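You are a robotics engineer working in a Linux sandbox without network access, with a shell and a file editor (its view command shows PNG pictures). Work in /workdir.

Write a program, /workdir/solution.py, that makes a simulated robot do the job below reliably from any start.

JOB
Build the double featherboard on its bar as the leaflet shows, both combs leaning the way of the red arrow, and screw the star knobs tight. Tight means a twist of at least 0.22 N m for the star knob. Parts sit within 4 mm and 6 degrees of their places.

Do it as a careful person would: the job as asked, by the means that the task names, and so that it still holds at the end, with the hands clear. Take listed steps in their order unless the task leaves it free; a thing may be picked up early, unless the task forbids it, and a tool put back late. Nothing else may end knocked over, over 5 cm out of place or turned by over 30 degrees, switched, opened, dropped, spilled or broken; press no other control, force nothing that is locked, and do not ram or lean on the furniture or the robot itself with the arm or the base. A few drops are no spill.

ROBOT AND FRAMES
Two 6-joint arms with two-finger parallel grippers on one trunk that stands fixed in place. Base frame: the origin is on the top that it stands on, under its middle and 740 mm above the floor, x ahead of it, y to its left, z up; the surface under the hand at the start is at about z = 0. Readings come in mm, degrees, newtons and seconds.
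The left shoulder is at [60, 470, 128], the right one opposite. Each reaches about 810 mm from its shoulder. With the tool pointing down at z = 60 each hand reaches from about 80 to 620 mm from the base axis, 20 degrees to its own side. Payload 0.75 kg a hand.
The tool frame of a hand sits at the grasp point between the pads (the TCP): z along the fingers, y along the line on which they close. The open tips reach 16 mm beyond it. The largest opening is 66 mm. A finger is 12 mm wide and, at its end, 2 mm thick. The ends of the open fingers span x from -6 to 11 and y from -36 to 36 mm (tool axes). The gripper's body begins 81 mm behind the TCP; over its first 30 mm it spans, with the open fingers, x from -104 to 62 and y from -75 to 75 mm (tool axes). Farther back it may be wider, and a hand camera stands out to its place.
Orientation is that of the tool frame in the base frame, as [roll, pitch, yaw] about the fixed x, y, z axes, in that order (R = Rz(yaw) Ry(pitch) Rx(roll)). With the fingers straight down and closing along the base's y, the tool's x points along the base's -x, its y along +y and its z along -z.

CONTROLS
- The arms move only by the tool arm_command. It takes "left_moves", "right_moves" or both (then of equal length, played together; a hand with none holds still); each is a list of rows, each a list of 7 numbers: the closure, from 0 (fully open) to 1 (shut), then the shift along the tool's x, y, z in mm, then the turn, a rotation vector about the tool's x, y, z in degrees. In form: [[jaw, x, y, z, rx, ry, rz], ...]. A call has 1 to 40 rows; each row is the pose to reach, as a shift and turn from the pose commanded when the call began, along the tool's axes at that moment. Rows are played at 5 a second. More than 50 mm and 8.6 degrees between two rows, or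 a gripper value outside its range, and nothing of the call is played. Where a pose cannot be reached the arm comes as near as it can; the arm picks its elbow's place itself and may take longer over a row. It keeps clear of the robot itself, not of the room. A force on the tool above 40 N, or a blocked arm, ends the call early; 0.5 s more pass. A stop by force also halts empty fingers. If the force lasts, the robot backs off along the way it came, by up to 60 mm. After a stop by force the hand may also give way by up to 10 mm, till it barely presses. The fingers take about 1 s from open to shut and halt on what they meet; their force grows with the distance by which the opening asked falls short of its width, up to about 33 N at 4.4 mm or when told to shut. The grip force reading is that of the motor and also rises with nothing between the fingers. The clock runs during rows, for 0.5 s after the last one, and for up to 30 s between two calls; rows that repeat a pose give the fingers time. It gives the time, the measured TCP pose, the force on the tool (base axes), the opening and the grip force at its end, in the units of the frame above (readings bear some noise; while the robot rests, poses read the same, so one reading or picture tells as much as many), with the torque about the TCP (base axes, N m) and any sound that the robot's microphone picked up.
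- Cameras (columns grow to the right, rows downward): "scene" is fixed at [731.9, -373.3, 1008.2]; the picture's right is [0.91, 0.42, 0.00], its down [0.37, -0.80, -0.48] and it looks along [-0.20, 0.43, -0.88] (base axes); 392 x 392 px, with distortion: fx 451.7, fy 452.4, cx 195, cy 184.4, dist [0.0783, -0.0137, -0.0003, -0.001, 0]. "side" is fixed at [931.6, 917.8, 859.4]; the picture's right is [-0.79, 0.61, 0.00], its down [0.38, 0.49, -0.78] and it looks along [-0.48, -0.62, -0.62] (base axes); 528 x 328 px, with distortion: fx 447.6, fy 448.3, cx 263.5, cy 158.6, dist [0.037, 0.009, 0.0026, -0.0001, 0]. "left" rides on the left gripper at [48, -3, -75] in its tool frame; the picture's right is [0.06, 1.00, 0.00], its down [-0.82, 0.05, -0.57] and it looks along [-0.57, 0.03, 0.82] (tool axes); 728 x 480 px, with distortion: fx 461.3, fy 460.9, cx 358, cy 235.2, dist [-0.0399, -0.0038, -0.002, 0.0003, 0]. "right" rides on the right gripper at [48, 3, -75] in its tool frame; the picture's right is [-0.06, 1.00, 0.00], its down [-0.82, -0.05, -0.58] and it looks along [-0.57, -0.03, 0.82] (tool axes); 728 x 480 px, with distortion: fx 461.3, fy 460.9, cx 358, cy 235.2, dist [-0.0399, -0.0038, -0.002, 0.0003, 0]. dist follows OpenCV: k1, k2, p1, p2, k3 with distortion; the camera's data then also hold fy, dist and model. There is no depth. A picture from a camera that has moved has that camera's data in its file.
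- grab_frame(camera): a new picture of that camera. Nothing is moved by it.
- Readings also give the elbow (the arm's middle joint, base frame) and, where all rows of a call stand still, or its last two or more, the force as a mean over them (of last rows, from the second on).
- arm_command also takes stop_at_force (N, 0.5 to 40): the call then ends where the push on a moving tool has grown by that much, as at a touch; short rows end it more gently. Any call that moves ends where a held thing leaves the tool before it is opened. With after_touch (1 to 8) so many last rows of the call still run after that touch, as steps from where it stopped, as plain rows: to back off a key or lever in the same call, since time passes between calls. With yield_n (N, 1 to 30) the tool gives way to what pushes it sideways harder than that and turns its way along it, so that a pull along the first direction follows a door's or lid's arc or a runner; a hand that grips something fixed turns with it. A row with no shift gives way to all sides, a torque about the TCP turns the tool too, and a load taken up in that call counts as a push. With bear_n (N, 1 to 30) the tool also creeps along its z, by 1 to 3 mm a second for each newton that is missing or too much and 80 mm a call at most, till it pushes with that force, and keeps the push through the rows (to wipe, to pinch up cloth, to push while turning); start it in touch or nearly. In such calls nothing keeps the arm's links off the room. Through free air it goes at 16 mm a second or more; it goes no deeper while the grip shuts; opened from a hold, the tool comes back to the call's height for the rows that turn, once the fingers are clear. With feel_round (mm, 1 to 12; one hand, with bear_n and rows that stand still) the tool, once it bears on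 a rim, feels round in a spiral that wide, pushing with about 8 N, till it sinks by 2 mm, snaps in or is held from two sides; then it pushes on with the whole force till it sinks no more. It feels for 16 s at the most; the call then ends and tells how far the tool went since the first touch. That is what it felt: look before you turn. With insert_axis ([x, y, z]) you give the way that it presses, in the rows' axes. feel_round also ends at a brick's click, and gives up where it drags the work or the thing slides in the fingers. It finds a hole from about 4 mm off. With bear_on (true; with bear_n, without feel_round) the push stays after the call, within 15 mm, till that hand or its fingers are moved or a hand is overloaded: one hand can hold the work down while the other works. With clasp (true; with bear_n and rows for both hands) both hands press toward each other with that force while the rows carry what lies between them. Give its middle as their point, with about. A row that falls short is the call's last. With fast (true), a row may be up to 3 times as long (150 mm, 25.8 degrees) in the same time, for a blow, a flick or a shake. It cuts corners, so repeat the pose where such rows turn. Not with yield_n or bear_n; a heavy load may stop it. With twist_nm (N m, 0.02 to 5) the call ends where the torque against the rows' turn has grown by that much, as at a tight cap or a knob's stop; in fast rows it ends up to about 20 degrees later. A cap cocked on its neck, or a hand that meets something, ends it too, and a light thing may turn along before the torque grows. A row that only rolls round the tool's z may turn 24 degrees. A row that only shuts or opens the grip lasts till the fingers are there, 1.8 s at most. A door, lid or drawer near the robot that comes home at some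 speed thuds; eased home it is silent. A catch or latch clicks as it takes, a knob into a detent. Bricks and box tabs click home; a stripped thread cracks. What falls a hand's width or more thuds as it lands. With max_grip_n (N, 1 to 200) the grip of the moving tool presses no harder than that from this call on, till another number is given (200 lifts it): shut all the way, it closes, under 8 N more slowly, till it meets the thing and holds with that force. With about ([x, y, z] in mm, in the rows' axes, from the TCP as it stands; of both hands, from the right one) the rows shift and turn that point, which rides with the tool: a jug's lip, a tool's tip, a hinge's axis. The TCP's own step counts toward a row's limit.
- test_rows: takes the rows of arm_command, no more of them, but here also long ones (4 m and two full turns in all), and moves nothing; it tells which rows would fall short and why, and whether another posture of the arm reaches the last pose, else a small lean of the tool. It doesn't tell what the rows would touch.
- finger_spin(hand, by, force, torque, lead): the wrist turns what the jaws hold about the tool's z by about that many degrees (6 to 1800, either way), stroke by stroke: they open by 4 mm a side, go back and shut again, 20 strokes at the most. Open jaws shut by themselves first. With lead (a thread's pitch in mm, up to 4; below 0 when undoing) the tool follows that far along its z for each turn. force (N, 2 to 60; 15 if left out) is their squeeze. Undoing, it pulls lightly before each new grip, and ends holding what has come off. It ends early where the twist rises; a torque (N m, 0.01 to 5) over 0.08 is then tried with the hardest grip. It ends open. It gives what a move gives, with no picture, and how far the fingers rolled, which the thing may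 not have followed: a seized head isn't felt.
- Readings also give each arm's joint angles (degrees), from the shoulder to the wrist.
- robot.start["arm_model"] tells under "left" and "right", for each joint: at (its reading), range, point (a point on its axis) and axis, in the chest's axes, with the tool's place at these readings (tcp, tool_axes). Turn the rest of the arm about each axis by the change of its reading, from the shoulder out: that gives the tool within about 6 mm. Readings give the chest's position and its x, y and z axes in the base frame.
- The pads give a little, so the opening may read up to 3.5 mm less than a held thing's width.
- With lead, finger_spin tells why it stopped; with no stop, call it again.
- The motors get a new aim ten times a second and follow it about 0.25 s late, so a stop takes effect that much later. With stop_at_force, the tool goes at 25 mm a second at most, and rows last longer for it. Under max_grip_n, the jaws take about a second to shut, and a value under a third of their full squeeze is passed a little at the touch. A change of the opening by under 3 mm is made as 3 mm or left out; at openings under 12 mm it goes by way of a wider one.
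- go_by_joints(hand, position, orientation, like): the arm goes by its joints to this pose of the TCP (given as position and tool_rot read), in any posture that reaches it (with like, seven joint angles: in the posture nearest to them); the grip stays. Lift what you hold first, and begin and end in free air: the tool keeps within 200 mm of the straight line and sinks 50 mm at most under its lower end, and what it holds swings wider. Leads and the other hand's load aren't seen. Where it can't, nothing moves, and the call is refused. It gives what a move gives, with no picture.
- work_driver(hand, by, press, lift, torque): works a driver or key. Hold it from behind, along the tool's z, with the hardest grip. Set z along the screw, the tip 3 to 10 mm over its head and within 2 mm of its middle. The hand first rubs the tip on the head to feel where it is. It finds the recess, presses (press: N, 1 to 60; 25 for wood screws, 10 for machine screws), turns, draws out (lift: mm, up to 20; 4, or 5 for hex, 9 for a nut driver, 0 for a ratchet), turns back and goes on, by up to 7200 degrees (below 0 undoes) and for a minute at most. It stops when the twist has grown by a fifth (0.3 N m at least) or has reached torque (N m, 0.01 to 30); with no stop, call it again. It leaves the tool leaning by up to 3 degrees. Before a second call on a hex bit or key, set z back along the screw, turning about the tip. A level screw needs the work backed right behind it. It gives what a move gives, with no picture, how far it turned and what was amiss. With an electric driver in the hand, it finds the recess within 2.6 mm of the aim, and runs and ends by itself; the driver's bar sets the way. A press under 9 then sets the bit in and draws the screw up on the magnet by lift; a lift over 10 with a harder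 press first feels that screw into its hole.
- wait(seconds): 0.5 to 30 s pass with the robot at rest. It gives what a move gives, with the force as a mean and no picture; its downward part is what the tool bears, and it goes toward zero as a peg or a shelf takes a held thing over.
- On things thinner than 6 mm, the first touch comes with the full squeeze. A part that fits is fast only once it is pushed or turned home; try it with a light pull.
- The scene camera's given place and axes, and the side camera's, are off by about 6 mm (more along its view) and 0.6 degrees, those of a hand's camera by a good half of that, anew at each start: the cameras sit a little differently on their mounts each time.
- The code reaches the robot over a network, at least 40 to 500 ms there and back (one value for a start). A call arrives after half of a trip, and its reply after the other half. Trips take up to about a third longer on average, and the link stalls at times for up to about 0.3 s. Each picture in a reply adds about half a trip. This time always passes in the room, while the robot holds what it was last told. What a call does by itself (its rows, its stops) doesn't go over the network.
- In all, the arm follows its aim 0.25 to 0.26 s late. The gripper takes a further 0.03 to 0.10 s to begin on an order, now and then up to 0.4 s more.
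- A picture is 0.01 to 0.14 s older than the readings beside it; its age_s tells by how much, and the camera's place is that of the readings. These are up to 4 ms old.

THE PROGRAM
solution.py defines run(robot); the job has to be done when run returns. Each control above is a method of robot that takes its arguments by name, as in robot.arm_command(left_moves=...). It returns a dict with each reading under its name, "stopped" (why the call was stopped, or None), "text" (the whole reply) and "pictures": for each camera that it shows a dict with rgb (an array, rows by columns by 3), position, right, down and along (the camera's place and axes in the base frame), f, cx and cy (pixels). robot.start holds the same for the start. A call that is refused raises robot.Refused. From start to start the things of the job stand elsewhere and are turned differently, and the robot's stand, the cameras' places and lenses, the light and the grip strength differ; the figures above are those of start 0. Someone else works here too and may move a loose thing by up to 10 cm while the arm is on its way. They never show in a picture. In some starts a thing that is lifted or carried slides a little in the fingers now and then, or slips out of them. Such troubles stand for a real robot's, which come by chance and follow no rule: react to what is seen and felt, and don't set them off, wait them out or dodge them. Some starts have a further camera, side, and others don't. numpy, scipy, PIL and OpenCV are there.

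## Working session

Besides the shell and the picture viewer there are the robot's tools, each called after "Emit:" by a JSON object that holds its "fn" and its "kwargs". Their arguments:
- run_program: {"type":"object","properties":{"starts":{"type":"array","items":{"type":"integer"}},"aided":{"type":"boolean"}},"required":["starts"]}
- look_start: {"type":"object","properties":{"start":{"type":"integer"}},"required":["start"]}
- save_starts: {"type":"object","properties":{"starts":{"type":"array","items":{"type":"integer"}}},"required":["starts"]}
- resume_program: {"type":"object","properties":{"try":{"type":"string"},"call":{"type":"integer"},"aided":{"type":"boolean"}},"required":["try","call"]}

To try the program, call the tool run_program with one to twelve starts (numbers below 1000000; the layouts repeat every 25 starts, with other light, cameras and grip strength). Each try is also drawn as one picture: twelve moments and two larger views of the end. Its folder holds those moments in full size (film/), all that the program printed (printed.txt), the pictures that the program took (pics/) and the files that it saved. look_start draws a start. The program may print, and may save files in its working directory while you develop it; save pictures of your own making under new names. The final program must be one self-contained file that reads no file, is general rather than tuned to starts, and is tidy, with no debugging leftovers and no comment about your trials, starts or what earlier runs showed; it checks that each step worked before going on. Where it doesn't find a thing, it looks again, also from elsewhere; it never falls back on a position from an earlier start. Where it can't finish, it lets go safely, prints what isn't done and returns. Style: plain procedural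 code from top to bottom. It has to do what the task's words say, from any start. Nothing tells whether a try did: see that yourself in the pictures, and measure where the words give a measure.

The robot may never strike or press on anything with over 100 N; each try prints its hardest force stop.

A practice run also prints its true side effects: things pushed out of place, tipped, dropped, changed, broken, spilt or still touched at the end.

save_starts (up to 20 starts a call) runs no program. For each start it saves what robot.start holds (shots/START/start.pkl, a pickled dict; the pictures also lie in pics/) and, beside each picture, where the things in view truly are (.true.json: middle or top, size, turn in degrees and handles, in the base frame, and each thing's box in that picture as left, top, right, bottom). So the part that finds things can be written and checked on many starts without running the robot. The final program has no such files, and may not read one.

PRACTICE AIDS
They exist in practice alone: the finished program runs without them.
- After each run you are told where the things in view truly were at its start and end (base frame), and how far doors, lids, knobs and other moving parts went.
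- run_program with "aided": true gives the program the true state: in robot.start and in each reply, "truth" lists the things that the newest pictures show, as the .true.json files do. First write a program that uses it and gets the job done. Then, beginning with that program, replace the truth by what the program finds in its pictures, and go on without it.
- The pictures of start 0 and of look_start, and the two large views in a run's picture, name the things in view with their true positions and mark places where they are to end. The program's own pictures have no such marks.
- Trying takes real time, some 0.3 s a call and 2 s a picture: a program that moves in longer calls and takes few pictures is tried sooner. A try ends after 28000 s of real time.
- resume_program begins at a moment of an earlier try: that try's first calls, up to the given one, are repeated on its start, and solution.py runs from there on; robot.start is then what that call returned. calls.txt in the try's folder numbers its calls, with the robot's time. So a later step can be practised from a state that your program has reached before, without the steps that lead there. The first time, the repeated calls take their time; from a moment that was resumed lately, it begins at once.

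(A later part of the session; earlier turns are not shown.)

```bash
cd /workdir && cat src/d_fit.py src/e_map.py src/f_plan.py
```

```text
# ---------------------------------------------------------------- measuring things by their edges

def gap_between(A, B):
    """Shift and turn from pose A to pose B, along the axes of A."""
    D = inverse(A) @ B
    return np.r_[D[:3, 3], rotvec(D[:3, :3])]


def moved_by(T, step):
    return T @ frame(step[:3], step[3:])


def clear_edges(pic, kind, T, heights):
    """The contour points that nothing hides, their pixels and normals, and their share of all."""
    edge = contour(kind, apply(inverse(T), pic["eye"][:3, 3]))
    points = apply(T, edge[:, :3])
    at = pixels(pic, points)
    ahead = pixels(pic, apply(T, edge[:, :3] + 0.1 * edge[:, 3:])) - at
    normals = ahead[:, ::-1] * [-1, 1] / (np.linalg.norm(ahead, axis=1)[:, None] + 1e-9)
    clear = sample(heights, at, 999)[:, 0] < points[:, 2] + 1
    clear &= apply(inverse(pic["eye"]), points)[:, 2] > 20
    return edge[clear, :3], at[clear], normals[clear], clear.mean()


def nearest_edges(pic, at, normals, reach):
    """How far along each normal the likeliest edge lies, and whether there is one."""
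    steps = np.arange(-reach - 1, reach + 1.1, 0.5)
    lines = at[:, None] + steps[:, None] * normals[:, None]
    profile = sum(sample(pic["smooth"], lines + k * (normals[:, None, ::-1] * [1, -1])) for k in (-1, 0, 1)) / 3
    slope, steps = np.linalg.norm(profile[:, 2:] - profile[:, :-2], axis=2), steps[2:-2]
    peaks = (slope[:, 1:-1] >= slope[:, 2:]) & (slope[:, 1:-1] > slope[:, :-2]) & (slope[:, 1:-1] > 4)
    best = np.argmax(peaks * np.minimum(slope[:, 1:-1], 30) * np.exp(-(steps / reach) ** 2), 1)
    rows = np.arange(len(at))
    a, b, c = slope[rows, best], slope[rows, best + 1], slope[rows, best + 2]
    return steps[best] + 0.25 * (a - c) / np.minimum(a - 2 * b + c, -1e-6), peaks[rows, best]


def fit_edges(pic, kind, T, sigma, heights, reaches=(8, 5, 3, 2)):
    """Fit a thing's contour to the picture, from a pose T that is known to within sigma.

    Gives the pose, the picture's own evidence about it (a quadratic cost), and how many
    of the contour's clear points found their edge.
    """
    start, back, prior = T, inverse(pic["eye"]), np.diag(1 / np.square(sigma))
    for reach in reaches:
        points, at, normals, _ = clear_edges(pic, kind, T, heights)
        if len(points) < 12:
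            return None
        offsets, found = nearest_edges(pic, at, normals, reach)
        base = project(pic, apply(back @ T, points))
        J = np.stack([np.sum((project(pic, apply(back @ moved_by(T, d), points)) - base) * normals, 1)
                      for d in np.eye(6) * 0.01], 1) / 0.01
        step = np.zeros(6)
        for scale in reach * np.array([2, 0.7, 0.3, 0.25]):
            weights = found / (1 + ((offsets - J @ step) / scale) ** 2) / 0.5 ** 2
            A = J.T @ (J * weights[:, None])
            step = np.linalg.solve(A + prior, J.T @ (weights * offsets) - prior @ gap_between(start, T))
        T, left = moved_by(T, step), offsets - J @ step
    hits = np.sum(found * np.exp(-(left / 1.2) ** 2))
    return {"pose": T, "A": A, "b": J.T @ (weights * left), "hits": hits, "share": hits / len(points)}


# ---------------------------------------------------------------- the map
# The things' places and the arms' errors are estimated together from all sightings.

THINGS = []     # what is on the table now
MARKS = []      # each place at which a thing has rested
VIEWS = []      # each hand picture's joint angles and sightings
DOUBT = {}      # covariance of the two arms' errors and of the marks
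ERROR_SIGMA = np.array([1, 0.5, 0.5, 2.5, 2, 2.5, 4, 4, 4, 0.3, 0.3, 0.3, 2.5, 2, 3, 0.25, 0.25, 0.25])
MAT_TOP, PEG_TOP = 9, 19
PIXEL = {"mat": 5, "leaflet": 6, "bar": 2, "comb": 2, "knob": 1.5, "spacer": 1.25, "washer": 1.25}
YAWS = {"mat": (180, 6), "leaflet": (360, 10), "bar": (360, 4), "comb": (360, 6), "knob": (72, 12),
        "spacer": (1, 1), "washer": (1, 1)}
STOCK = {"mat": 1, "leaflet": 1, "bar": 1, "comb": 2, "spacer": 2, "washer": 2, "knob": 2}
LIKELY = 0.2


def put(thing, T, sigma, shared=0):
    """Note that a thing now rests at T, to within sigma and a shift shared with other such notes."""
    thing["pose"], thing["mark"] = T, len(MARKS)
    MARKS.append({"pose": T, "prior": T, "sigma": np.array(sigma, float),
                  "shared": np.r_[T[:2, :3].T * shared, np.zeros((3, 2))]})
    DOUBT["all"] = block_diag(DOUBT["all"], np.diag(np.square(sigma)))


def add(kind, T, sigma, shared=0):
    THINGS.append({"kind": kind})
    put(THINGS[-1], T, sigma, shared)
    return THINGS[-1]


def forget(thing):
    THINGS[:] = [other for other in THINGS if other is not thing]


def of_kind(kind):
    return [thing for thing in THINGS if thing["kind"] == kind]


def loose(kind):
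    return [thing for thing in of_kind(kind) if "place" not in thing]


def others(thing):
    return [other for other in THINGS if other is not thing and other["kind"] != "mat"]


def mat_points(step=20):
    x, y = np.meshgrid(np.arange(-420, 421, step), np.arange(-160, 161, step))
    return apply(of_kind("mat")[0]["pose"], np.c_[x.ravel(), y.ravel(), np.zeros(x.size)])


def eye_pose(hand, q, error):
    return true_pose(hand, q, error) @ frame(error[12:15]) @ ARM[hand]["mount"] @ frame(turn=error[15:])


def carried_over(T):
    """Matrix that takes a small shift and turn into the axes of the frame T."""
    R, (x, y, z) = T[:3, :3].T, np.radians(T[:3, 3])
    return np.block([[R, R @ [[0, z, -y], [-z, 0, x], [y, -x, 0]]], [0 * R, R]])


def sighting_slopes(view, mark):
    """Which unknowns a sighting depends on, and how."""
    T = inverse(view["eye"]) @ MARKS[mark]["pose"]
    columns = np.r_[18 * HANDS.index(view["hand"]) + np.arange(18), 36 + 6 * mark + np.arange(6)]
    return T, columns, np.c_[-carried_over(T) @ view["slopes"], np.eye(6)]


def solve(rounds=2):
    for _ in range(rounds):
        sigma = np.concatenate([ERROR_SIGMA] * 2 + [mark["sigma"] for mark in MARKS])
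        off = np.concatenate([ARM[hand]["error"] for hand in HANDS]
                             + [gap_between(mark["prior"], mark["pose"]) for mark in MARKS])
        shared = np.vstack([np.zeros((36, 2))] + [mark["shared"] for mark in MARKS])
        H = np.linalg.inv(np.diag(sigma ** 2) + shared @ shared.T)
        pull = -H @ off
        for view in VIEWS:
            view["eye"] = eye_pose(view["hand"], view["q"], ARM[view["hand"]]["error"])
            for seen in view["seen"]:
                T, columns, J = sighting_slopes(view, seen["mark"])
                miss = seen["root"] @ gap_between(seen["pose"], T) - seen["aim"]
                weight = 1 / (1 + miss @ miss / 20) if seen["settled"] else 1
                J, seen["settled"] = seen["root"] @ J, True
                H[np.ix_(columns, columns)] += weight * J.T @ J
                pull[columns] -= weight * J.T @ miss
        DOUBT["all"] = np.linalg.inv(H)
        step = DOUBT["all"] @ pull
        for k, hand in enumerate(HANDS):
            ARM[hand]["error"] = ARM[hand]["error"] + step[18 * k:18 * k + 18]
        for mark, change in zip(MARKS, step[36:].reshape(-1, 6)):
            mark["pose"] = moved_by(mark["pose"], change)
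    for thing in THINGS:
        thing["pose"] = MARKS[thing["mark"]]["pose"]


def expected_doubt(pic, thing):
    """Covariance of a thing's pose as this picture should show it."""
    _, columns, J = sighting_slopes(pic["view"], thing["mark"])
    return J @ DOUBT["all"][np.ix_(columns, columns)] @ J.T


def as_sighting(pic, fit):
    """A fit as a weighted measurement, with the errors that all its edge points share."""
    far = np.linalg.norm(fit["pose"][:3, 3] - pic["eye"][:3, 3])
    ray = apply(inverse(fit["pose"]), pic["eye"][:3, 3])
    shared = block_diag(np.eye(3) * (0.15 + far / 2000) ** 2 + np.outer(ray, ray) * 0.004 ** 2, np.eye(3) * 0.25 ** 2)
    A = fit["A"] + np.eye(6) * 1e-4
    root = np.linalg.cholesky(np.linalg.inv(np.linalg.inv(A) + shared)).T
    return {"pose": inverse(pic["eye"]) @ fit["pose"], "root": root, "aim": root @ np.linalg.solve(A, fit["b"]),
            "settled": False}


def surprise(pic, thing, seen):
    """Squared Mahalanobis distance of a sighting from what the map expects."""
    miss = seen["root"] @ gap_between(seen["pose"], inverse(pic["eye"]) @ thing["pose"]) - seen["aim"]
    return miss @ np.linalg.solve(np.eye(6) + seen["root"] @ expected_doubt(pic, thing) @ seen["root"].T, miss)


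def by_colour(pic, thing, sigma, heights, wide):
    """Where a thing's colours show, near its place on the map or within a wider reach; None if nowhere."""
    kind, (period, step) = thing["kind"], YAWS[thing["kind"]]
    count = (period / 2 if wide or kind == "knob" else min(period / 2, 3 * sigma[5])) // (step / 2)
    angles, reach = np.arange(-count, count + 1) * step / 2, wide or 5 + 3 * sigma[:2].max()
    score, T = seek(pic, kind, turned(thing["pose"], angles if period > 1 else [0]), reach, PIXEL[kind], heights, 0.35)
    if kind == "bar" and seek(pic, kind, turned(T, [180]), 4, PIXEL[kind], heights, 0.35)[0] > 1.3 * score:
        T = turned(T, [180])[0]
    if reach > 25:
        score, T = seek(pic, kind, turned(T, np.arange(-3, 4) * step / 3), 15, PIXEL[kind], heights, 0.35)
    return T if score > LIKELY else None


def sight(pic, thing, wide=0):
    """Measure a thing in a hand picture and enter it in the map; tells whether it was seen."""
    kind, heights = thing["kind"], cover(pic, others(thing))
    sigma = np.sqrt(np.diag(expected_doubt(pic, thing)))
    known = not wide and sigma[:2].max() < 2 and (sigma[5] < 5 or YAWS[kind][0] == 1)
    needed = (0.35 if kind in ("bar", "comb") else 0.7) * (0.6 if known else 1)
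    if not wide and clear_edges(pic, kind, thing["pose"], heights)[3] < needed:
        return False
    leeway = np.r_[3, 3, np.hypot(sigma[2:5], 0.5), 4]
    fit = fit_edges(pic, kind, thing["pose"], leeway, heights) if known else None
    if not fit or fit["share"] < 0.7:
        T = by_colour(pic, thing, sigma, heights, wide)
        fits = [fit, None if T is None else fit_edges(pic, kind, T, leeway, heights)]
        fit = max(fits, key=lambda f: f["hits"] if f else 0)
    if not fit or fit["share"] < 0.55:
        return False
    seen = as_sighting(pic, fit)
    if surprise(pic, thing, seen) > 30:
        if fit["share"] < 0.7:
            return False
        shift = fit["pose"][:3, 3] - thing["pose"][:3, 3]
        turn = bearing(fit["pose"][:3, 0]) - bearing(thing["pose"][:3, 0])
        put(thing, shifted(turned(thing["pose"], [turn])[0], shift * [1, 1, 0]), [20, 20, 0.3, 0.1, 0.1, 20])
    pic["view"]["seen"].append(dict(seen, mark=thing["mark"]))
    thing["view"] = pic["view"]
    if sigma[:2].max() > 2 or wide:
        solve()
        place_eye(pic)
    return True


def shows(pic, thing):
    return thing.get("view") is pic["view"]


def place_eye(pic):
    view, arm = pic["view"], ARM[pic["view"]["hand"]]
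    tool, load = true_pose(view["hand"], view["q"]), arm["load"]
    pic["eye"] = view["eye"] = eye_pose(view["hand"], view["q"], arm["error"])
    pic["fingers"] = [apply(tool, finger(side, pic["width"], pic["margin"])) for side in (-1, 1)]
    pic["fingers"] += [apply(tool @ load["pose"], solid) for _, solid in SOLIDS[load["kind"]]] if load else []


def hand_picture(hand, shot):
    arm = ARM[hand]
    q = joints_for(hand, camera_pose(shot) @ inverse(arm["mount"]))
    eye = eye_pose(hand, q, arm["error"])
    slopes = np.stack([gap_between(eye, eye_pose(hand, q, arm["error"] + d)) for d in np.eye(18) * 0.01], 1) / 0.01
    first = 18 * HANDS.index(hand) + 12
    pic = dict(shot, view={"hand": hand, "q": q, "slopes": slopes, "seen": []}, width=arm["width"],
               margin=0.7 + 1.5 * np.sqrt(np.diag(DOUBT["all"])[first:first + 3].max()),
               smooth=cv2.GaussianBlur(shot["rgb"].astype(np.float32), (0, 0), 0.7))
    VIEWS.append(pic["view"])
    place_eye(pic)
    tell_colours(pic, mat_points(), others(None))
    return pic


def sight_all(pic):
    """Sight whatever the picture shows well enough, the large things first."""
    for kind in ("comb", "bar", "knob", "spacer", "washer"):
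        for thing in sorted(of_kind(kind), key=lambda t: np.linalg.norm(t["pose"][:3, 3] - pic["eye"][:3, 3])):
            near = np.linalg.norm(thing["pose"][:3, 3] - pic["eye"][:3, 3]) < 450
            if near and (kind in ("comb", "bar") or expected_doubt(pic, thing)[:2, :2].trace() < 20 ** 2):
                sight(pic, thing)
    solve()
    place_eye(pic)


def search(pic, kind, centre, reach):
    """The best match of a kind near a place, among what the known things leave free."""
    (period, step), heights = YAWS[kind], cover(pic, others(None))
    score, T = seek(pic, kind, turned(frame(centre), np.arange(0, period, step)), reach, PIXEL[kind] * 1.6, heights)
    for fine in (0.5, 0.2):
        poses = turned(T, np.arange(-2, 3) * step * fine if period > 1 else [0])
        score, T = seek(pic, kind, poses, PIXEL[kind] * 10, PIXEL[kind], heights)
    return score, T


def add_from(pic, kind, height):
    """Add to the map the best match of a kind, if there is a likely one."""
    if kind in ("mat", "leaflet"):
        score, T = search(pic, kind, (500 if kind == "mat" else 200, 0, height), 200)
    else:
        area = mat_points()[:, :2]
        score, T = search(pic, kind, (*area.mean(0), height), np.ptp(area, axis=0) / 2 + 15)
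    if score < 0.75 * LIKELY:
        return None
    return add(kind, T, [5, 5, 0.3, 0.1, 0.1, 20 if kind == "knob" else 3], 15)


def take_stock(shot):
    """Add to the map what is missing there and shows in a picture of a fixed camera."""
    pic = dict(shot, eye=camera_pose(shot), fingers=[])
    x, y = np.meshgrid(np.arange(300, 700, 20), np.arange(-400, 401, 20))
    tell_colours(pic, mat_points() if THINGS else np.c_[x.ravel(), y.ravel(), np.full(x.size, MAT_TOP)], [])
    for mat in of_kind("mat"):
        seen = seek(pic, "mat", [mat["pose"]], 60, PIXEL["mat"], cover(pic, []))[1]
        pic["eye"] = shifted(pic["eye"], (mat["pose"] - seen)[:3, 3])
    for kind, count in STOCK.items():
        for _ in range(count - len(of_kind(kind)) if kind == "mat" or THINGS else 0):
            on_peg = kind == "washer" and len(of_kind("peg") + loose("washer")) < 2
            add_from(pic, kind, 0 if kind == "leaflet" else PEG_TOP if on_peg else MAT_TOP)
    solve()


# ---------------------------------------------------------------- planning

# Height of the grip over a part's foot, its depth in the fingers, the opening, and the width read when held.
GRIP = {"comb": (12, 9, 66, 57.0), "spacer": (12, 9, 42, 26.8), "washer": (1.5, 9, 38, 22.6), "knob": (16, 5, 52, 35.5)}
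ANY_SPIN = range(0, 360, 15)
SPINS = {"comb": [0], "spacer": ANY_SPIN, "washer": ANY_SPIN, "knob": range(0, 360, 72)}
BACK_OFF, HOVER = 52, 30
HOPELESS = 1000


def wire(*boxes, step=14):
    return np.vstack([along(b, step)[:, :3] for b in boxes] + list(boxes))


HAND_BODY = wire(box(-19, 19, -75, 75, -75), box(-19, 19, -75, 75, -100), box(40, 62, -14, 14, -73),
                 box(40, 62, -14, 14, -93), box(-105, -62, -23, 23, -95), box(-122, -80, -23, 23, -140))
FINGER = wire(*[box(-x, x, 0, y, z) for z, x, y in ((16, 5.5, 2), (8, 8, 5), (-2, 12, 10), (-14, 16, 15),
                                                    (-29, 21, 21), (-45, 27, 30), (-60, 19, 45))], step=9)
FACETS = np.vstack([circle(np.cos(a), np.sin(a), n=12) @ rot((0, 0, 15)) for a in np.radians([0, 30, 60])] + [UP])


def obstacles(things):
    """Planes that enclose each of these things; the bar's pieces count singly."""
    walls = []
    for thing in things:
        pieces, normals = [solid for _, solid in SOLIDS[thing["kind"]]], FACETS @ thing["pose"][:3, :3].T
        for piece in pieces if thing["kind"] == "bar" else [np.vstack(pieces)]:
            walls.append(np.c_[normals, -(apply(thing["pose"], piece) @ normals.T).max(0)])
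    return np.float32(walls).transpose(1, 0, 2).reshape(-1, 4)


def distances(points, walls):
    over = walls[:, :3] @ np.float32(points).T + walls[:, 3:]
    return over.reshape(len(FACETS), -1, len(points)).max(0).min(0)


def outline(kind):
    """Points all over a part's outside."""
    if kind == "comb":
        return wire(box(-70, 70, -29, 29, 0), box(-70, 70, -10, 10, 0), box(-70, 70, -29, 29, 18), step=10)
    radius, height = {"spacer": (14, 18), "washer": (12, 3), "knob": (20, 22)}[kind]
    return np.vstack([circle(radius, 0, n=12), circle(radius, height, n=12), [[0, 0, 0]]])


def room(hand, q, opening, walls, load=None):
    """How much room is left round the fingers and their load, and round the rest of the arm."""
    arm = ARM[hand]
    q = q + arm["error"][:6]
    elbow, wrist, T = links(hand, q)
    upper = rot((0, 0, q[0])) @ rot((0, q[1], 0))[:, 2] * arm["lengths"][0]
    share, tips = np.linspace(0, 1, 17)[:, None], FINGER + [0, opening / 2, 0]
    tips = [tips, tips * [1, -1, 1]] + ([apply(load["pose"], outline(load["kind"]))] if load else [])
    pieces = [(apply(T, np.vstack(tips)), 0), (apply(T, HAND_BODY), 3), (arm["shoulder"] + upper * share, 28),
              (elbow + (wrist - elbow) * share, 48), (apply(T, np.outer([-170, -145, -120], UP)), 42)]
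    points = apply(foot_shift(hand, arm["error"]), np.vstack([p for p, _ in pieces]))
    gaps = np.minimum(distances(points, walls), points[:, 2] - MAT_TOP)
    gaps = [part.min() - r for part, (_, r) in zip(np.split(gaps, np.cumsum([len(p) for p, _ in pieces])), pieces)]
    return gaps[0], min(gaps[1:])


def posture_cost(hand, q):
    span = np.linalg.norm(links(hand, q)[1] - ARM[hand]["shoulder"])
    if not (250 < span < 602 and abs(q[0]) < 100 and q[1] < 69 and abs(q[3]) < 80 and 8 < q[4] < 120 and abs(q[5]) < 165):
        return np.inf
    return (2 * ramp(span, 560, 594) + 4 * ramp(span, 594, 602) + abs(q[3]) / 60 + abs(q[5]) / 120
            + ramp(q[4], 25, 8) + ramp(q[4], 95, 120))


def cost_of(hand, poses, opening, walls, gap=2):
    """How awkward these tool poses are; infinite if one is out of reach or too near something."""
    qs = [joints_for_true(hand, T) for T in poses]
    cost, tight = max(posture_cost(hand, q) for q in qs), 0
    for q in qs if cost < np.inf else []:
        at_tips, spare = room(hand, q, opening, walls)
        if at_tips < gap or spare < 0:
            return np.inf
        tight = max(tight, ramp(at_tips, gap + 8, gap) + 4 * ramp(spare, 30, 0) ** 2)
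    return cost + tight


def grip_pose(kind, lean, side=1):
    """The tool's pose in a part's frame; side -1 comes from the opposite direction."""
    height, depth = GRIP[kind][0], GRIP[kind][1] + 6 * ramp(lean, 45, 56) * (kind == "knob")
    point = {"comb": (-15 * side, 0, height), "knob": (0, 1.4, height)}.get(kind, (0, 0, height))
    return leaning(point, 90 - 90 * side, lean) @ frame((0, 0, -depth))


def grips(kind):
    """Every (hand, lean, side) that could hold a part, with its cost."""
    return {(hand, lean, side): abs(lean - 25) / 15 for hand in HANDS for lean in (*range(0, 51, 5), 53, 56, 58)
            for side in ((1, -1) if kind in ("comb", "knob") else (1,))}


def backed(T, by=BACK_OFF):
    return T @ frame((0, 0, -by))


def on_mat(T):
    return [T, backed(T, 25), backed(T), raised(T, 25)]


def on_studs(seat):
    lift = of_kind("bar")[0]["pose"][2, 3] + STUD_TOP + HOVER - seat[2, 3]
    return lambda T: [T, backed(T, 25), backed(T), raised(T, lift)]


def options_at(kind, P, spins, walls, way, keys):
    """For those of the grips that work on a part at P: the cost, and the part's pose after the best spin."""
    found = {}
    for hand, lean, side in keys:
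        G, out = grip_pose(kind, lean, side), P[:3, 3] - ARM[hand]["shoulder"]
        poses = [A for A in turned(P, spins) if side * A[:3, 0] @ out > -0.3 * np.linalg.norm(out) or lean < 20]
        ranked = sorted([(posture_cost(hand, joints_for_true(hand, A @ G)), k) for k, A in enumerate(poses)])
        best = np.inf, P
        for lowest, k in ranked[:9]:
            if lowest + 1 < best[0]:
                cost = cost_of(hand, way(poses[k] @ G), GRIP[kind][2], walls)
                best = min(best, (cost, poses[k]), key=lambda option: option[0])
        if best[0] < np.inf:
            found[hand, lean, side] = best
    return found


def free_spots(kind, near, walls):
    """Poses on the mat at which a part would lie well clear of the rest, the nearest first."""
    mat, points = of_kind("mat")[0]["pose"], outline(kind)
    for p in sorted(mat_points(40), key=lambda p: np.linalg.norm(p - near)):
        for yaw in range(0, 360, 30) if kind == "comb" else (0,):
            P = frame(p, (0, 0, yaw))
            inside = (np.abs(apply(inverse(mat) @ P, points)[:, :2]) < [410, 150]).all()
            if inside and distances(apply(P, points), walls).min() > 25:
                yield P


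def stopover(kind, takes, gives, near, walls):
    """A spot on the mat to which one grip can bring a part and from which another takes it on."""
    base, free, plans = grips(kind), [0] if kind == "comb" else ANY_SPIN, []
    firsts, lasts = [[key for hand in HANDS for side in (1, -1) for key in
                      sorted([k for k in o if k[::2] == (hand, side)], key=lambda k: base[k] + o[k][0])[:3]]
                     for o in (takes, gives)]
    for P in free_spots(kind, near, walls):
        for key, (cost, to) in options_at(kind, P, free, walls, on_mat, firsts).items():
            for last, (more, _) in options_at(kind, to, SPINS[kind], walls, on_mat, lasts).items():
                plans.append((4 + 0.5 * (takes[key][0] + cost) + base[last] + more + gives[last][0], key, to))
        if len(plans) > 60:
            break
    return plans


def plan_move(kind, things, places):
    """Which of the parts to take to which of the places, with which grip, and whether by way of the mat."""
    base, free, bar = grips(kind), [0] if kind == "comb" else ANY_SPIN, of_kind("bar")[0]["pose"]
    takes = [options_at(kind, t["pose"], SPINS[kind], obstacles(others(t)), on_mat, base) for t in things]
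    walls = obstacles([other for other in others(None) if all(other is not t for t in things)])
    gives = [options_at(kind, bar @ S, free, walls, on_studs(bar @ S), base) for S in places]
    pairs = {(i, j): min([(base[key] + take[key][0] + give[key][0], key, give[key][1]) for key in take if key in give]
                         + [(HOPELESS, (), None)]) for i, take in enumerate(takes) for j, give in enumerate(gives)}
    # The more awkward knob goes first, since a knob on its stud leaves the hands less room.
    first = 0.99 if kind == "knob" and all(takes) else 1.01
    i, j = min(pairs, key=lambda a: first * pairs[a][0]
               + min([pairs[b][0] for b in pairs if a[0] != b[0] and a[1] != b[1]], default=0))
    (cost, key, to), thing, place = pairs[i, j], things[i], places[j]
    if cost > 11 and takes[i] and gives[j]:
        near = 0.7 * thing["pose"][:3, 3] + 0.3 * to_bar(place)[:3, 3]
        for plan in stopover(kind, takes[i], gives[j], near, obstacles(others(thing))):
            if plan[0] < cost:
                (cost, key, to), place = plan, None
    if cost == HOPELESS:
        raise RuntimeError(f"no grip brings a {kind} to its place")
    return {"thing": thing, "hand": key[0], "grip": grip_pose(kind, *key[1:]), "place": place, "cost": cost,
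            "spin": inverse(thing["pose"]) @ takes[i][key][1], "to": inverse(bar) @ to}


def to_bar(S):
    """A pose given in the bar's frame, in the base frame."""
    return of_kind("bar")[0]["pose"] @ S


def knob_grip(foot, heading, lean, side):
    """Tool pose on a knob whose lobe stands to the left of the heading (side 1) or to its right."""
    return frame(foot, (0, 0, heading + 90 - 90 * side)) @ grip_pose("knob", lean, side)


def plan_strokes(knob):
    """The hand, lean, last heading and length of the strokes that best turn a knob on its stud."""
    walls, plans, foot = obstacles(others(knob)), [], knob["pose"][:3, 3]
    for hand in HANDS:
        headings = bearing(foot - ARM[hand]["shoulder"]) + np.arange(-108, 109, 12)
        for lean in range(10, 51, 5):
            poses = [knob_grip(foot, heading, lean, 1) for heading in headings]
            costs = [cost_of(hand, [raised(T, -4), backed(T)], GRIP["knob"][2], walls, 0) for T in poses]
            plans += [(abs(lean - 22) / 15 + max(costs[k:k + n + 1]) + 2.5 * (n == 3), hand, lean, headings[k], 12 * n)
                      for n in (3, 6) for k in range(len(headings) - n)]
    if min(plans)[0] == np.inf:
        raise RuntimeError("no hand can turn a knob")
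    return min(plans)[1:]
```

```bash
cd /workdir && cat src/g_look.py src/h_job.py src/z_dev.py
```

```text
# ---------------------------------------------------------------- getting about and looking

LIFTS = sorted([(a, b) for a in (0, 5, 10, 18, 30) for b in (0, 5, 10, 18, 30)], key=sum)
# Views that show each arm's errors: the thing, the distance, and the hand's turn, lean and roll.
SURVEY = [("comb", 380, 0, 0, 0), ("comb", 240, 0, 0, 70), ("comb", 240, 0, 0, -70), ("spacer", 220, 35, 25, 0),
          ("washer", 220, -35, 25, 0), ("knob", 230, 0, 0, 0), ("bar", 340, 0, 0, 0), ("bar", 260, -35, 25, 0),
          ("bar", 260, 35, 25, 0), ("bar", 260, 0, 10, 60), ("bar", 260, 0, 10, -60)]


def travel(robot, hand, q):
    """Swing to joint angles q, lifting the arm on the way as far as the things below it need."""
    if np.abs(q - ARM[hand]["goal"]).max() < 0.5:
        return
    arm, walls, ways = ARM[hand], obstacles(others(None)), []
    for first, last in LIFTS:
        stops = [arm["goal"], arm["goal"] - np.eye(6)[1] * first, q - np.eye(6)[1] * last, q]
        legs = [joint_line(a, b) for a, b in zip(stops, stops[1:])]
        way = np.array([arm["goal"]] + sum(legs, []))
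        gaps = np.array([room(hand, p, max(arm["width"], 66 * (1 - arm["jaw"])), walls, arm["load"]) for p in way])
        gone = 1.5 * np.r_[0, np.abs(np.diff(way, axis=0))[:, :3].sum(1).cumsum()][:, None]
        wanted = np.minimum(25, np.minimum(gaps[0] + gone, gaps[-1] + gone[-1] - gone))
        ways.append(((wanted - gaps).max(), legs))
        if ways[-1][0] < 2:
            break
    for leg in min(ways, key=lambda way: way[0])[1]:
        follow(robot, hand, leg)


def parked(hand):
    side = 1 if hand == "left" else -1
    return joints_for(hand, leaning((280, 560 * side, 280), 20 * side, 0))


def park(robot, hand):
    travel(robot, hand, parked(hand))


def go(robot, hand, T, opening):
    park(robot, HANDS[1 - HANDS.index(hand)])
    ARM[hand]["jaw"] = 1 - opening / 66
    travel(robot, hand, joints_for_true(hand, T))


def look(robot, hand):
    stay(robot, hand)
    pic = hand_picture(hand, robot.grab_frame(camera=hand)["pictures"][hand])
    sight_all(pic)
    return pic


def look_at(robot, hand, p, far, turn=0, lean=0, roll=0):
    """Take a hand picture of a point, leaning further as the reach needs; None if it is out of reach."""
    walls, heading = obstacles(others(None)), bearing(p - ARM[hand]["shoulder"]) + turn
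    for more in range(0, 50, 5):
        T = leaning(p, heading, lean + more, roll) @ frame((0.36 * far - 48, 0, 75 - 0.933 * far))
        if cost_of(hand, [T], 66, walls, 30) < 4.5:
            go(robot, hand, T, 66)
            return look(robot, hand)
    return None


def nearest_first(p):
    return sorted(HANDS, key=lambda hand: np.linalg.norm(p - ARM[hand]["shoulder"]))


def visit(robot, thing):
    """Look at a thing from one side after another, and round about, until it is seen."""
    p = thing["pose"][:3, 3]
    near, far = nearest_first(p)
    for hand, *view in ((near, 260), (near, 300, 30, 15), (far, 260), (near, 300, -30, 15)):
        pic = look_at(robot, hand, p, *view)
        if pic and (shows(pic, thing) or "place" not in thing and sight(pic, thing, 120)):
            return True
    return False


def look_from_afar(robot, camera):
    for hand in HANDS:
        park(robot, hand)
    if camera in robot.start["pictures"]:
        take_stock(robot.grab_frame(camera=camera)["pictures"][camera])


def sweep(robot, kind):
    """Search the whole mat with the hand cameras for one more part of a kind."""
    for turn in (0, 30):
        for x in (-280, -90, 90, 280):
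            p = apply(of_kind("mat")[0]["pose"], (x, 0, 0))
            pic = look_at(robot, nearest_first(p)[0], p, 360, turn)
            for height in [MAT_TOP] + [PEG_TOP] * (kind == "washer") if pic else []:
                thing = add_from(pic, kind, height)
                if thing and sight(pic, thing):
                    return
                forget(thing)


def find(robot, kind):
    """See to it that the map holds every part of a kind, each one seen by a hand camera."""
    for source in ("scene", "side", "hands", "hands", None):
        for thing in of_kind(kind):
            if "view" not in thing and not visit(robot, thing):
                forget(thing)
        if len(of_kind(kind)) == STOCK[kind]:
            return
        if source == "hands":
            sweep(robot, kind)
        elif source:
            look_from_afar(robot, source)
    raise RuntimeError(f"a {kind} is not to be found")


def survey(robot):
    """Find the things, and learn from pictures of them where the hands truly are."""
    for camera in ("scene", "side", "scene"):
        if len(THINGS) < sum(STOCK.values()):
            look_from_afar(robot, camera)
    if not all(of_kind(kind) for kind in ("mat", "leaflet", "bar")):
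        raise RuntimeError("the mat, the leaflet or the bar is not to be found")
    for hand in HANDS:
        for kind, *view in SURVEY:
            places = [thing["pose"][:3, 3] + 10 * UP for thing in of_kind(kind) or of_kind("bar")]
            look_at(robot, hand, min(places, key=lambda p: np.linalg.norm(p - ARM[hand]["shoulder"])), *view)
    for kind in ("bar", "comb", "spacer", "washer", "knob"):
        find(robot, kind)


# ---------------------------------------------------------------- handling parts

# The leaflet's steps: the kind, the height of its foot over the mat, and the height at which it is let go.
STEPS = [("comb", 9.6, 9.6), ("spacer", 27.6, 27.6), ("comb", 45.6, 45.6), ("washer", 63.6, 73), ("knob", 74, 74)]
NUDGES = [(0, 0), (0, 0), (0, 1.5), (0, -1.5), (1.5, 0), (-1.5, 0), (0, 3), (0, -3)]


def in_bar(T):
    return inverse(of_kind("bar")[0]["pose"]) @ T


def holds(hand, kind):
    return abs(ARM[hand]["width"] - GRIP[kind][3]) < 3


def load_pose(hand):
    return where(hand) @ ARM[hand]["load"]["pose"]


def check_load(robot, hand):
    """Measure how the part lies in the fingers."""
    pic, load = look(robot, hand), ARM[hand]["load"]
    if not holds(hand, load["kind"]):
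        raise RuntimeError(f"a {load['kind']} has left the fingers")
    tool, best = true_pose(hand, pic["view"]["q"]), {"hits": 0, "share": 0}
    heights = cover(dict(pic, fingers=pic["fingers"][:2]), of_kind("bar"))
    for x, z in sorted([(x, z) for x in range(-9, 10, 3) for z in (-6, -3, 0, 3, 6)], key=np.linalg.norm):
        fit = fit_edges(pic, load["kind"], tool @ frame((x, 0, z)) @ load["pose"], [3, 1, 3, 1, 5, 1.5], heights)
        if fit and fit["hits"] > 1.1 * best["hits"]:
            best = fit
        if best["share"] > 0.8:
            break
    if best["share"] > 0.5:
        load["pose"] = inverse(tool) @ best["pose"]


def close_in(robot, hand, T):
    """Bring the open fingers down along the tool onto a grip; gives the offset in the aim."""
    offset = creep(robot, hand, [backed(T, by) for by in (44, 40, 36, 32, 28)], np.zeros(3))
    for by in (26, 24, 22):
        if abs(gap_between(T, where(hand))[1]) > 1:
            offset = creep(robot, hand, [backed(T, by)], offset)
    for by in (20, 16, 12, 8, 4, 0, 0, 0):
        offset = creep(robot, hand, [backed(T, by)], offset)
        miss = np.linalg.norm((where(hand) - backed(T, by))[:3, 3])
        if by == 0 and miss < 2:
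            return offset
        if miss > 5.5:
            break
    raise RuntimeError("something keeps the fingers from a grip")


def pick_up(robot, plan):
    """Take the part as planned; tells False if it is no longer where the plan has it."""
    hand, thing, kind = plan["hand"], plan["thing"], plan["thing"]["kind"]
    planned = thing["pose"] @ plan["spin"] @ plan["grip"]
    go(robot, hand, backed(planned), GRIP[kind][2])
    if not shows(look(robot, hand), thing) and not visit(robot, thing):
        forget(thing)
        return False
    P = thing["pose"] @ plan["spin"]
    if np.abs(gap_between(planned, P @ plan["grip"])).max() > 5:
        return False
    go(robot, hand, backed(planned), GRIP[kind][2])
    close_in(robot, hand, P @ plan["grip"])
    set_jaw(robot, hand, 0, 5)
    if not holds(hand, kind):
        raise RuntimeError(f"the fingers have missed a {kind}")
    nominal = inverse(plan["grip"])
    slid = gap_between(nominal, inverse(where(hand)) @ P) * [1, 0, 1, 0, 1, 0]
    ARM[hand]["load"] = {"kind": kind, "pose": moved_by(nominal, slid)}
    forget(thing)
    if P[2, 3] > (MAT_TOP + PEG_TOP) / 2:
        add("peg", frame((*P[:2, 3], MAT_TOP)), np.ones(6))
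    glide(robot, hand, raised(goal(hand), 25), 5)
    check_load(robot, hand)
    return True


def let_go(robot, hand, opening):
    """Open the fingers and draw them back along the tool."""
    set_jaw(robot, hand, opening)
    ARM[hand]["load"], T = None, goal(hand)
    glide(robot, hand, backed(T, 20), 5)
    glide(robot, hand, backed(T))


def set_down(robot, hand, P):
    """Lay the held part on the mat."""
    load = ARM[hand]["load"]
    go(robot, hand, raised(P, 25) @ inverse(load["pose"]), 0)
    check_load(robot, hand)
    poses = [raised(P, z) @ inverse(load["pose"]) for z in (20, 16, 12, 8, 4, 1, -1)]
    creep(robot, hand, poses, np.zeros(3), load["pose"][:3, 3])
    at = load_pose(hand)
    let_go(robot, hand, GRIP[load["kind"]][2])
    add(load["kind"], frame((*at[:2, 3], MAT_TOP), (0, 0, bearing(at[:3, 0]))), [2, 2, 0.3, 0.1, 0.1, 3])
    look(robot, hand)


def holding_at(hand, S, z):
    """Tool pose that holds the part at pose S in the bar's frame, but at height z."""
    return to_bar(raised(S, z - S[2, 3])) @ inverse(ARM[hand]["load"]["pose"])


def stir(robot, hand, T, radius):
    """Rub round in two small circles, so that a chamfer can catch."""
    ring = [shifted(T, rot((0, 0, a))[:, 0] * radius) for a in range(60, 721, 60)]
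    follow(robot, hand, [joints_for_true(hand, A) for A in ring + [raised(T, -1)]])


def find_studs(robot, hand, S):
    """Lower the held part onto the tips of the studs; gives the aim's offset if it has gone on, else None."""
    point = ARM[hand]["load"]["pose"][:3, 3]
    poses = [holding_at(hand, S, STUD_TOP + z) for z in (23, 19, 15, 11, 7, 3)]
    offset = creep(robot, hand, poses, np.zeros(3), point)
    for depth, radius in ((1, 0), (5, 0), (7, 0), (7, 2), (7, 3)):
        T = holding_at(hand, S, STUD_TOP - depth)
        if radius:
            stir(robot, hand, shifted(T, offset), radius)
        else:
            glide(robot, hand, shifted(T, offset), 2)
        if in_bar(load_pose(hand))[2, 3] < STUD_TOP - 3.5:
            check_load(robot, hand)
            return offset if in_bar(load_pose(hand))[2, 3] < STUD_TOP - 2.5 else None
        offset = offset + 0.5 * (apply(T, point) - apply(where(hand), point)) * [1, 1, 0]
    return None


def slide_on(robot, hand, S):
    """Slide the held part over the studs down to pose S in the bar's frame."""
    go(robot, hand, holding_at(hand, S, STUD_TOP + HOVER), 0)
    for nudge in NUDGES:
        check_load(robot, hand)
        offset = find_studs(robot, hand, shifted(S, (*nudge, 0)))
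        if offset is not None:
            break
        glide(robot, hand, raised(goal(hand), 33), 4)
    else:
        raise RuntimeError(f"a {ARM[hand]['load']['kind']} does not go onto the studs")
    T = shifted(holding_at(hand, S, S[2, 3] - 1), offset)
    glide(robot, hand, T, 3)
    for depth in (3, 6):
        if in_bar(load_pose(hand))[2, 3] > S[2, 3] + 2:
            stir(robot, hand, raised(T, -depth), 1.5)


def sits(robot, kind, place, height, yaw=0, hand=None):
    """Whether the pictures show a part in this place, where the map then holds it."""
    P = to_bar(frame((*place[:2, 3], height), (0, 0, yaw)))
    thing = add(kind, P, [0.6, 1.2, 0.3, 0.2, 0.2, 1.5] if kind == "comb" else [0.5, 0.5, 1, 0.5, 0.5, 4 if hand else 20])
    thing["place"] = place
    seen = hand and shows(look(robot, hand), thing) or visit(robot, thing)
    if seen and np.abs(gap_between(P, thing["pose"])[:3]).max() < 3:
        return True
    forget(thing)
    return False


def move_part(robot, kind, places, height):
    """Take a loose part to one of the places, or to a spot on the way there."""
    plan = plan_move(kind, loose(kind), places)
    hand = plan["hand"]
    if not pick_up(robot, plan):
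        return
    if plan["place"] is None:
        set_down(robot, hand, to_bar(plan["to"]))
        return
    slide_on(robot, hand, plan["to"])
    yaw = bearing(in_bar(load_pose(hand))[:3, 0])
    let_go(robot, hand, GRIP[kind][2])
    if not sits(robot, kind, plan["place"], height, yaw, hand):
        raise RuntimeError(f"a {kind} does not sit in its place")


def recover(robot):
    """Leave both hands empty and clear of the work."""
    for hand in HANDS:
        arm = ARM[hand]
        if arm["load"] and holds(hand, arm["load"]["kind"]):
            kind, walls, G = arm["load"]["kind"], obstacles(others(None)), inverse(arm["load"]["pose"])
            glide(robot, hand, raised(goal(hand), max(0, STUD_TOP + HOVER - in_bar(load_pose(hand))[2, 3])), 4)
            for spot in free_spots(kind, load_pose(hand)[:3, 3], walls):
                cost, P = min([(cost_of(hand, on_mat(A @ G), GRIP[kind][2], walls), A)
                               for A in turned(spot, [0] if kind == "comb" else ANY_SPIN)], key=lambda o: o[0])
                if cost < 5:
                    set_down(robot, hand, P)
                    break
        elif np.abs(arm["goal"] - parked(hand)).max() > 1:
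            arm["goal"] = arm["q"]
            let_go(robot, hand, np.clip(arm["width"] + 14, 40, 66))


# ---------------------------------------------------------------- screwing

KNOB_HOME, PITCH = 66.5, 1.25
# Torque in N m, beyond the joints' friction, that is aimed at, and that will do where the grip gives way.
TIGHT, TIGHT_ENOUGH = 0.4, 0.3


def twist(hand, foot):
    """The torque, in N m, with which the hand turns clockwise about the upright through a point."""
    reply = ARM[hand]["reply"]
    return reply[hand + "_wrist_torque"][2] + np.cross(where(hand)[:3, 3] - foot, reply[hand + "_wrist_force"])[2] / 1000


def sweep_round(robot, hand, grip, a, b, step):
    """Carry the tool round the stud from heading a to heading b."""
    headings = np.linspace(a, b, int(np.ceil(abs(b - a) / step)) + 1)[1:]
    follow(robot, hand, [joints_for_true(hand, grip(heading)) for heading in headings])


def stroke(robot, hand, foot, grip, start, end, frictions):
    """Turn the gripped knob while feeling the torque; tells whether it has come tight."""
    heading, extra, peak, width = start, 0, 0, ARM[hand]["width"]
    near_home = in_bar(frame(foot))[2, 3] < KNOB_HOME + 2
    while heading > end:
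        to = max(end, heading - (4 if extra > 0.1 else 18 if near_home else 80))
        sweep_round(robot, hand, grip, heading, to, 2 if extra > 0.1 else 7)
        heading, extra = to, twist(hand, foot) - np.median(frictions)
        peak = max(peak, extra)
        if extra < 0.1:
            frictions.append(twist(hand, foot))
        if extra > TIGHT or peak > TIGHT_ENOUGH and (extra < peak - 0.08 or abs(ARM[hand]["width"] - width) > 1.5):
            return True
    return False


def turn_knob(robot, knob, hand, lean, end, length, frictions):
    """Give a knob up to eight strokes and let go; tells whether it has come tight."""
    opening, offset = GRIP["knob"][2], None
    foot, yaw = np.r_[to_bar(knob["place"])[:2, 3], knob["pose"][2, 3]], bearing(knob["pose"][:3, 0])
    for _ in range(8):
        start = end + length + 6 - (end + length + 6 - yaw) % 36
        side = 1 if abs(wrap(start - yaw, 72)) < 18 else -1
        if offset is None:
            glide(robot, hand, backed(knob_grip(foot, start, lean, side)))
            offset = close_in(robot, hand, knob_grip(foot, start, lean, side)) * UP
        else:
            sweep_round(robot, hand, lambda h: knob_grip(foot + offset, h, lean, side), end, start, 7)
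        set_jaw(robot, hand, 0)
        if not holds(hand, "knob"):
            raise RuntimeError("the fingers have missed a knob")
        tight = stroke(robot, hand, foot, lambda h: knob_grip(foot + offset - 1.5 * UP, h, lean, side),
                       start, end, frictions)
        gone = wrap(start - bearing((where(hand) @ inverse(knob_grip(foot, 0, lean, side)))[:3, 0]))
        yaw, foot = yaw - gone, foot - UP * PITCH * gone / 360
        put(knob, frame(foot, (0, 0, yaw)), [0.4, 0.4, 1, 0.5, 0.5, 4])
        if tight:
            break
        set_jaw(robot, hand, opening, 2)
    let_go(robot, hand, opening)
    return tight


def screw_tight(robot, knob):
    """Screw a knob down its stud until it is tight, and see that it has come home."""
    hand, lean, end, length = plan_strokes(knob)
    frictions, tight = [0.07] * 5, False
    go(robot, hand, backed(knob_grip(knob["pose"][:3, 3], end + length, lean, 1)), GRIP["knob"][2])
    for _ in range(12):
        if not shows(look(robot, hand), knob) or np.abs(in_bar(knob["pose"]) - knob["place"])[:2, 3].max() > 3:
            del knob["view"]
            raise RuntimeError("a knob is not to be seen on its stud")
        if tight and in_bar(knob["pose"])[2, 3] < KNOB_HOME + 1.5:
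            knob["tight"] = True
            return
        tight = turn_knob(robot, knob, hand, lean, end, length, frictions)
    raise RuntimeError("a knob does not come home")


# ---------------------------------------------------------------- the job

def do_step(robot, kind, height, release):
    """Fit the one comb or the two other parts of a step; a knob is screwed tight at once."""
    places = [frame((x, -SLOT_Y * (kind == "comb"), release)) for x in ((0,) if kind == "comb" else (STUD, -STUD))]
    upset = False
    for _ in range(16):
        try:
            empty = [S for S in places if all(thing.get("place") is not S for thing in of_kind(kind))]
            if upset and len(of_kind(kind)) < STOCK[kind]:
                empty = [S for S in empty if not sits(robot, kind, S, height)]
            upset = False
            find(robot, kind)
            slack = [knob for knob in of_kind("knob") if "place" in knob and "tight" not in knob]
            if slack:
                screw_tight(robot, slack[0])
            elif empty:
                move_part(robot, kind, empty, height)
            else:
                return
        except RuntimeError as trouble:
            print("Trouble:", trouble)
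            recover(robot)
            upset = True
    raise RuntimeError(f"a {kind} could not be fitted")


def run(robot):
    for store in (THINGS, MARKS, VIEWS):
        store.clear()
    DOUBT["all"] = np.diag(np.tile(ERROR_SIGMA, 2) ** 2)
    for hand in HANDS:
        set_up_arm(hand, robot.start)
        anchor(robot, hand, parked(hand))
    try:
        survey(robot)
        for step in STEPS:
            do_step(robot, *step)
        print("The featherboard is built and both knobs are tight.")
    except (RuntimeError, robot.Refused) as trouble:
        print("Not done:", trouble)
        recover(robot)
    for hand in HANDS:
        park(robot, hand)


# ================================================================ development wrapper (not part of the final file)
import pickle, time, traceback
np.set_printoptions(precision=2, suppress=True, linewidth=220)
LOG, TAPE, NOW, REC = [], [], {"t": 0, "truth": []}, []
def say(*a):
    LOG.append("%6.1f #%d " % (NOW["t"], len(TAPE)) + " ".join(str(np.round(x, 2)) if isinstance(x, (float, np.floating)) else str(x) for x in a))
class Tap:
    def __init__(s, r): s.r, s.start, s.Refused = r, r.start, r.Refused
    def __getattr__(s, name):
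        def call(**k):
            try: out = getattr(s.r, name)(**k)
            except s.Refused as e:
                say("REFUSED", name, e); TAPE.append((name, k, e)); raise
            keep = dict(out)
            keep["pictures"] = {c: dict(p, rgb=cv2.imencode(".png", p["rgb"])[1]) for c, p in out.get("pictures", {}).items()}
            TAPE.append((name, k, keep)); NOW["t"] = out.get("time_s", NOW["t"])
            if "truth" in out: NOW["truth"] = out["truth"]
            if out.get("stopped"): say("STOPPED", out["stopped"])
            txt = out.get("text", "")
            for line in txt.splitlines():
                if any(w in line.lower() for w in ("sound", "heard", "short", "thud", "click")): say("TEXT", line[:200])
            return out
        return call
def hook(name, before=None, after=None):
    f = globals()[name]
    def g(*a, **k):
        if before: before(*a, **k)
        r = f(*a, **k)
        if after: after(r, *a, **k)
        return r
    globals()[name] = g
def rec(s):
    if REC: REC[-1].append(s)
def F(h): return np.array(ARM[h]["reply"][h + "_wrist_force"]).round(1)
def sight_done(r, pic, t, *a):
    if len(REC[-1]) == 1: REC.pop()
    elif not r: REC[-1].append("X")
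def flush(tag):
    say(tag, " | ".join(" ".join(r) for r in REC)); REC.clear()
def truth_gap(kind, P):
    names = {"comb": "featherboard"}
    ts = [t for t in NOW["truth"] if t["name"].endswith(names.get(kind, kind))]
    if not ts: return ""
    t = min(ts, key=lambda t: np.linalg.norm(np.array(t["centre"]) - P[:3, 3]))
    return "truth %s yaw %s tilt %s z %s" % (t["centre"], t["yaw"], t["tilt"], t["foot_top_z"])
hook("sight", lambda pic, t, *a: REC.append([t["kind"][:2] + ("*" if "place" in t else "")]), sight_done)
hook("by_colour", after=lambda r, *a: rec("c-" if r is None else "c+"))
hook("fit_edges", after=lambda r, *a: rec("f%.2f" % (r["share"] if r else -1)))
hook("surprise", after=lambda r, *a: rec("u%d" % r))
hook("sight_all", lambda pic: REC.clear(), lambda r, pic: flush("   look %s" % pic["view"]["hand"][0]))
hook("add_from", after=lambda r, pic, kind, h: say("  add_from", kind, None if r is None else (r["pose"][:3, 3].round(), round(bearing(r["pose"][:3, 0])))))
hook("plan_move", after=lambda p, kind, *a: say("PLAN", kind, p["hand"], "lean", round(np.degrees(np.arccos(-p["grip"][2, 2]))), "cost", p["cost"], "at", p["thing"]["pose"][:3, 3], "to", p["to"][:3, 3], "stop" * (p["place"] is None)))
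hook("plan_strokes", after=lambda p, k: say("STROKES", p))
hook("close_in", after=lambda r, robot, h, T: say("  close_in miss", (where(h) - T)[:3, 3], "offset", r, F(h)))
hook("set_jaw", after=lambda r, robot, h, o, *a: o == 0 and say("  shut", ARM[h]["width"], ARM[h]["reply"][h + "_grasp_force"], F(h)))
def load_before(robot, h): NOW["load"] = ARM[h]["load"]["pose"]
def look_after(r, robot, h): REC.clear(); REC.append(["load"])
hook("look", after=look_after)
def load_after(r, robot, h):
    shares = REC[-1][1:]; REC.clear()
    say("  load", gap_between(NOW["load"], ARM[h]["load"]["pose"]), shares[:2], len(shares), max(shares), "w", ARM[h]["width"], "in bar", in_bar(load_pose(h))[:3, 3], "tilt", rotvec(load_pose(h)[:3, :3] @ rot((0, 0, -bearing(load_pose(h)[:3, 0]))))[:2], truth_gap(ARM[h]["load"]["kind"], load_pose(h)))
hook("check_load", load_before, load_after)
def studs_before(robot, h, S): NOW["S"], NOW["trace"] = S, []
def follow_after(r, robot, h, qs):
    if NOW.get("S") is not None: NOW["trace"].append((in_bar(load_pose(h))[:3, 3] - [*NOW["S"][:2, 3], STUD_TOP]).round(1))
def studs_after(r, robot, h, S):
    say("  studs", r, *NOW["trace"][4:], F(h)); NOW["S"] = None
hook("follow", after=follow_after)
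hook("find_studs", studs_before, studs_after)
hook("slide_on", after=lambda r, robot, h, S: say("  down", (in_bar(load_pose(h)) - S)[:3, 3], F(h)))
hook("sits", after=lambda r, robot, *a: say("FITTED" if r else "NOTFITTED", THINGS[-1]["kind"], in_bar(THINGS[-1]["pose"])[:3, 3], bearing(in_bar(THINGS[-1]["pose"])[:3, 0]), truth_gap(THINGS[-1]["kind"], THINGS[-1]["pose"])))
def twist_after(r, h, foot):
    if NOW.get("tw") != len(TAPE): NOW.setdefault("M", []).append(round(r, 2))
    NOW["tw"] = len(TAPE)
hook("twist", after=twist_after)
def stroke_after(r, robot, h, foot, grip, a, b, idle):
    say("  stroke z", in_bar(frame(foot))[2, 3], round(a - b), "idle", np.median(idle), "M", *NOW.pop("M"), "w", ARM[h]["width"], "off", (where(h) - grip(b))[:3, 3], F(h), r)
hook("stroke", after=stroke_after)
hook("screw_tight", after=lambda r, robot, k: say("TIGHT", in_bar(k["pose"])[:3, 3], truth_gap("knob", k["pose"])))
hook("visit", lambda robot, t: say("  visit", t["kind"], t["pose"][:3, 3]), lambda r, robot, t: say("  visited", r, t["pose"][:3, 3], truth_gap(t["kind"], t["pose"]), REC))
hook("sweep", lambda robot, k: say("  sweep", k))
hook("survey", after=lambda r, robot: [say("ERR", h, ARM[h]["error"], "\n     sd", np.sqrt(np.diag(DOUBT["all"]))[18 * k:18 * k + 18]) for k, h in enumerate(HANDS)] + [say("  map", t["kind"], t["pose"][:3, 3], bearing(t["pose"][:3, 0]), truth_gap(t["kind"], t["pose"])) for t in THINGS])
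_print = print
def print(*a, **k):
    say("PRINT", *a); _print(*a, **k)
_run = run
def run(robot):
    t0 = time.process_time()
    try: _run(Tap(robot))
    except Exception: say(traceback.format_exc()); _print(traceback.format_exc()[-600:])
    say("END cpu", time.process_time() - t0)
    open("log.txt", "w").write("\n".join(LOG) + "\n")
    if not globals().get("REPLAY"): pickle.dump((dict(robot.start), TAPE), open("tape.pkl", "wb"))
```

```bash
cd /workdir && ls runs/029_start2 runs/029_start2/film | head -50; grep -n "" runs/029_start2/log.txt | sed -n '/#32[0-9] /,/#38[0-9] /p' | cut -c1-260 | head -70
```

```text
runs/029_start2:
calls.txt
film
film.png
log.txt
pics
printed.txt
solution.py
tape.pkl

runs/029_start2/film:
00_0s.png
01_39s.png
02_71s.png
03_125s.png
04_207s.png
05_292s.png
06_361s.png
07_502s.png
08_690s.png
09_902s.png
10_1006s.png
11_1130s.png
113: 548.9 #321    look r co* f0.98 u3 | sp* f0.90 u9
114: 548.9 #321 FITTED spacer [-43.72   1.24  27.82] -29.92 truth [454.0, 49.0, 46.0] yaw 24.0 tilt 0 z [37.0, 55.0]
115: 548.9 #321 PLAN comb right lean 5 cost 11.44 at [ 447.99 -196.76    9.22] to [-169.49   -6.77    1.19] stop
116: 559.6 #325    look r co f0.97 u2
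117: 570.1 #336   close_in miss [-0.6  -0.85  0.12] offset [-1.96 -1.43 -2.49] [0.6 0.6 0.7]
118: 571.8 #337   shut 57.2 33.0 [-0.5  0.7  5.7]
119: 574.4 #340    look r 
120: 574.4 #340   load [-1.63  0.02 -0.09  0.3   0.14  0.24] ['f0.82'] 1 f0.82 w 57.2 in bar [-289.4     2.39   22.03] tilt [-0.59 -0.27] truth [446.0, -198.0, 38.0] yaw -111.0 tilt 1 z [29.0, 48.0]
121: 576.2 #341 STOPPED stopped in row 4 (right hand): the held thing left the tool; the commanded pose is now the measured one
122: 577.0 #342 PRINT Trouble: the right arm was stopped: stopped in row 4 (right hand): the held thing left the tool; the commanded pose is now the measured one
123: 581.2 #345   visit comb [449.09  92.54  53.87]
124: 611.9 #351    look l co* f0.14 c+ f0.41 X | ba f0.54 c- X | kn f0.85 u2
125: 619.0 #354    look l co* f0.16 c- X | ba f0.89 u40 | wa f0.94 u7
126: 650.0 #360    look r co* f0.06 c+ f0.24 X | kn f0.84 u1
127: 678.9 #366    look l co* f0.24 c+ f0.38 X
128: 678.9 #366   visited False [449.09  92.54  53.87] truth [448.0, 94.0, 28.0] yaw 90.0 tilt 0 z [19.0, 37.0] [['load']]
129: 678.9 #366 NOTFITTED spacer [-45.52   1.31  27.81] -31.43 truth [454.0, 49.0, 46.0] yaw 24.0 tilt 0 z [37.0, 55.0]
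130: 689.8 #369   add_from comb (array([ 450., -190.,    9.]), -109)
131: 689.8 #369   visit comb [ 445.31 -206.73    9.  ]
132: 701.4 #373    look r co c+ f0.98 u6 | kn f0.84 u2 | wa f0.99 u1
133: 701.4 #373   visited True [ 447.54 -194.48    9.04] truth [448.0, -195.0, 18.0] yaw -108.0 tilt 0 z [9.0, 27.0] [['load']]
134: 701.4 #373 PLAN comb right lean 5 cost 11.81 at [ 447.54 -194.48    9.04] to [-170.35   -3.59    1.12] stop
135: 709.9 #376    look r co f0.98 u0
136: 720.6 #387   close_in miss [-0.1   0.52  0.63] offset [-1.21 -2.5  -3.36] [0.7 0.2 1.1]
```

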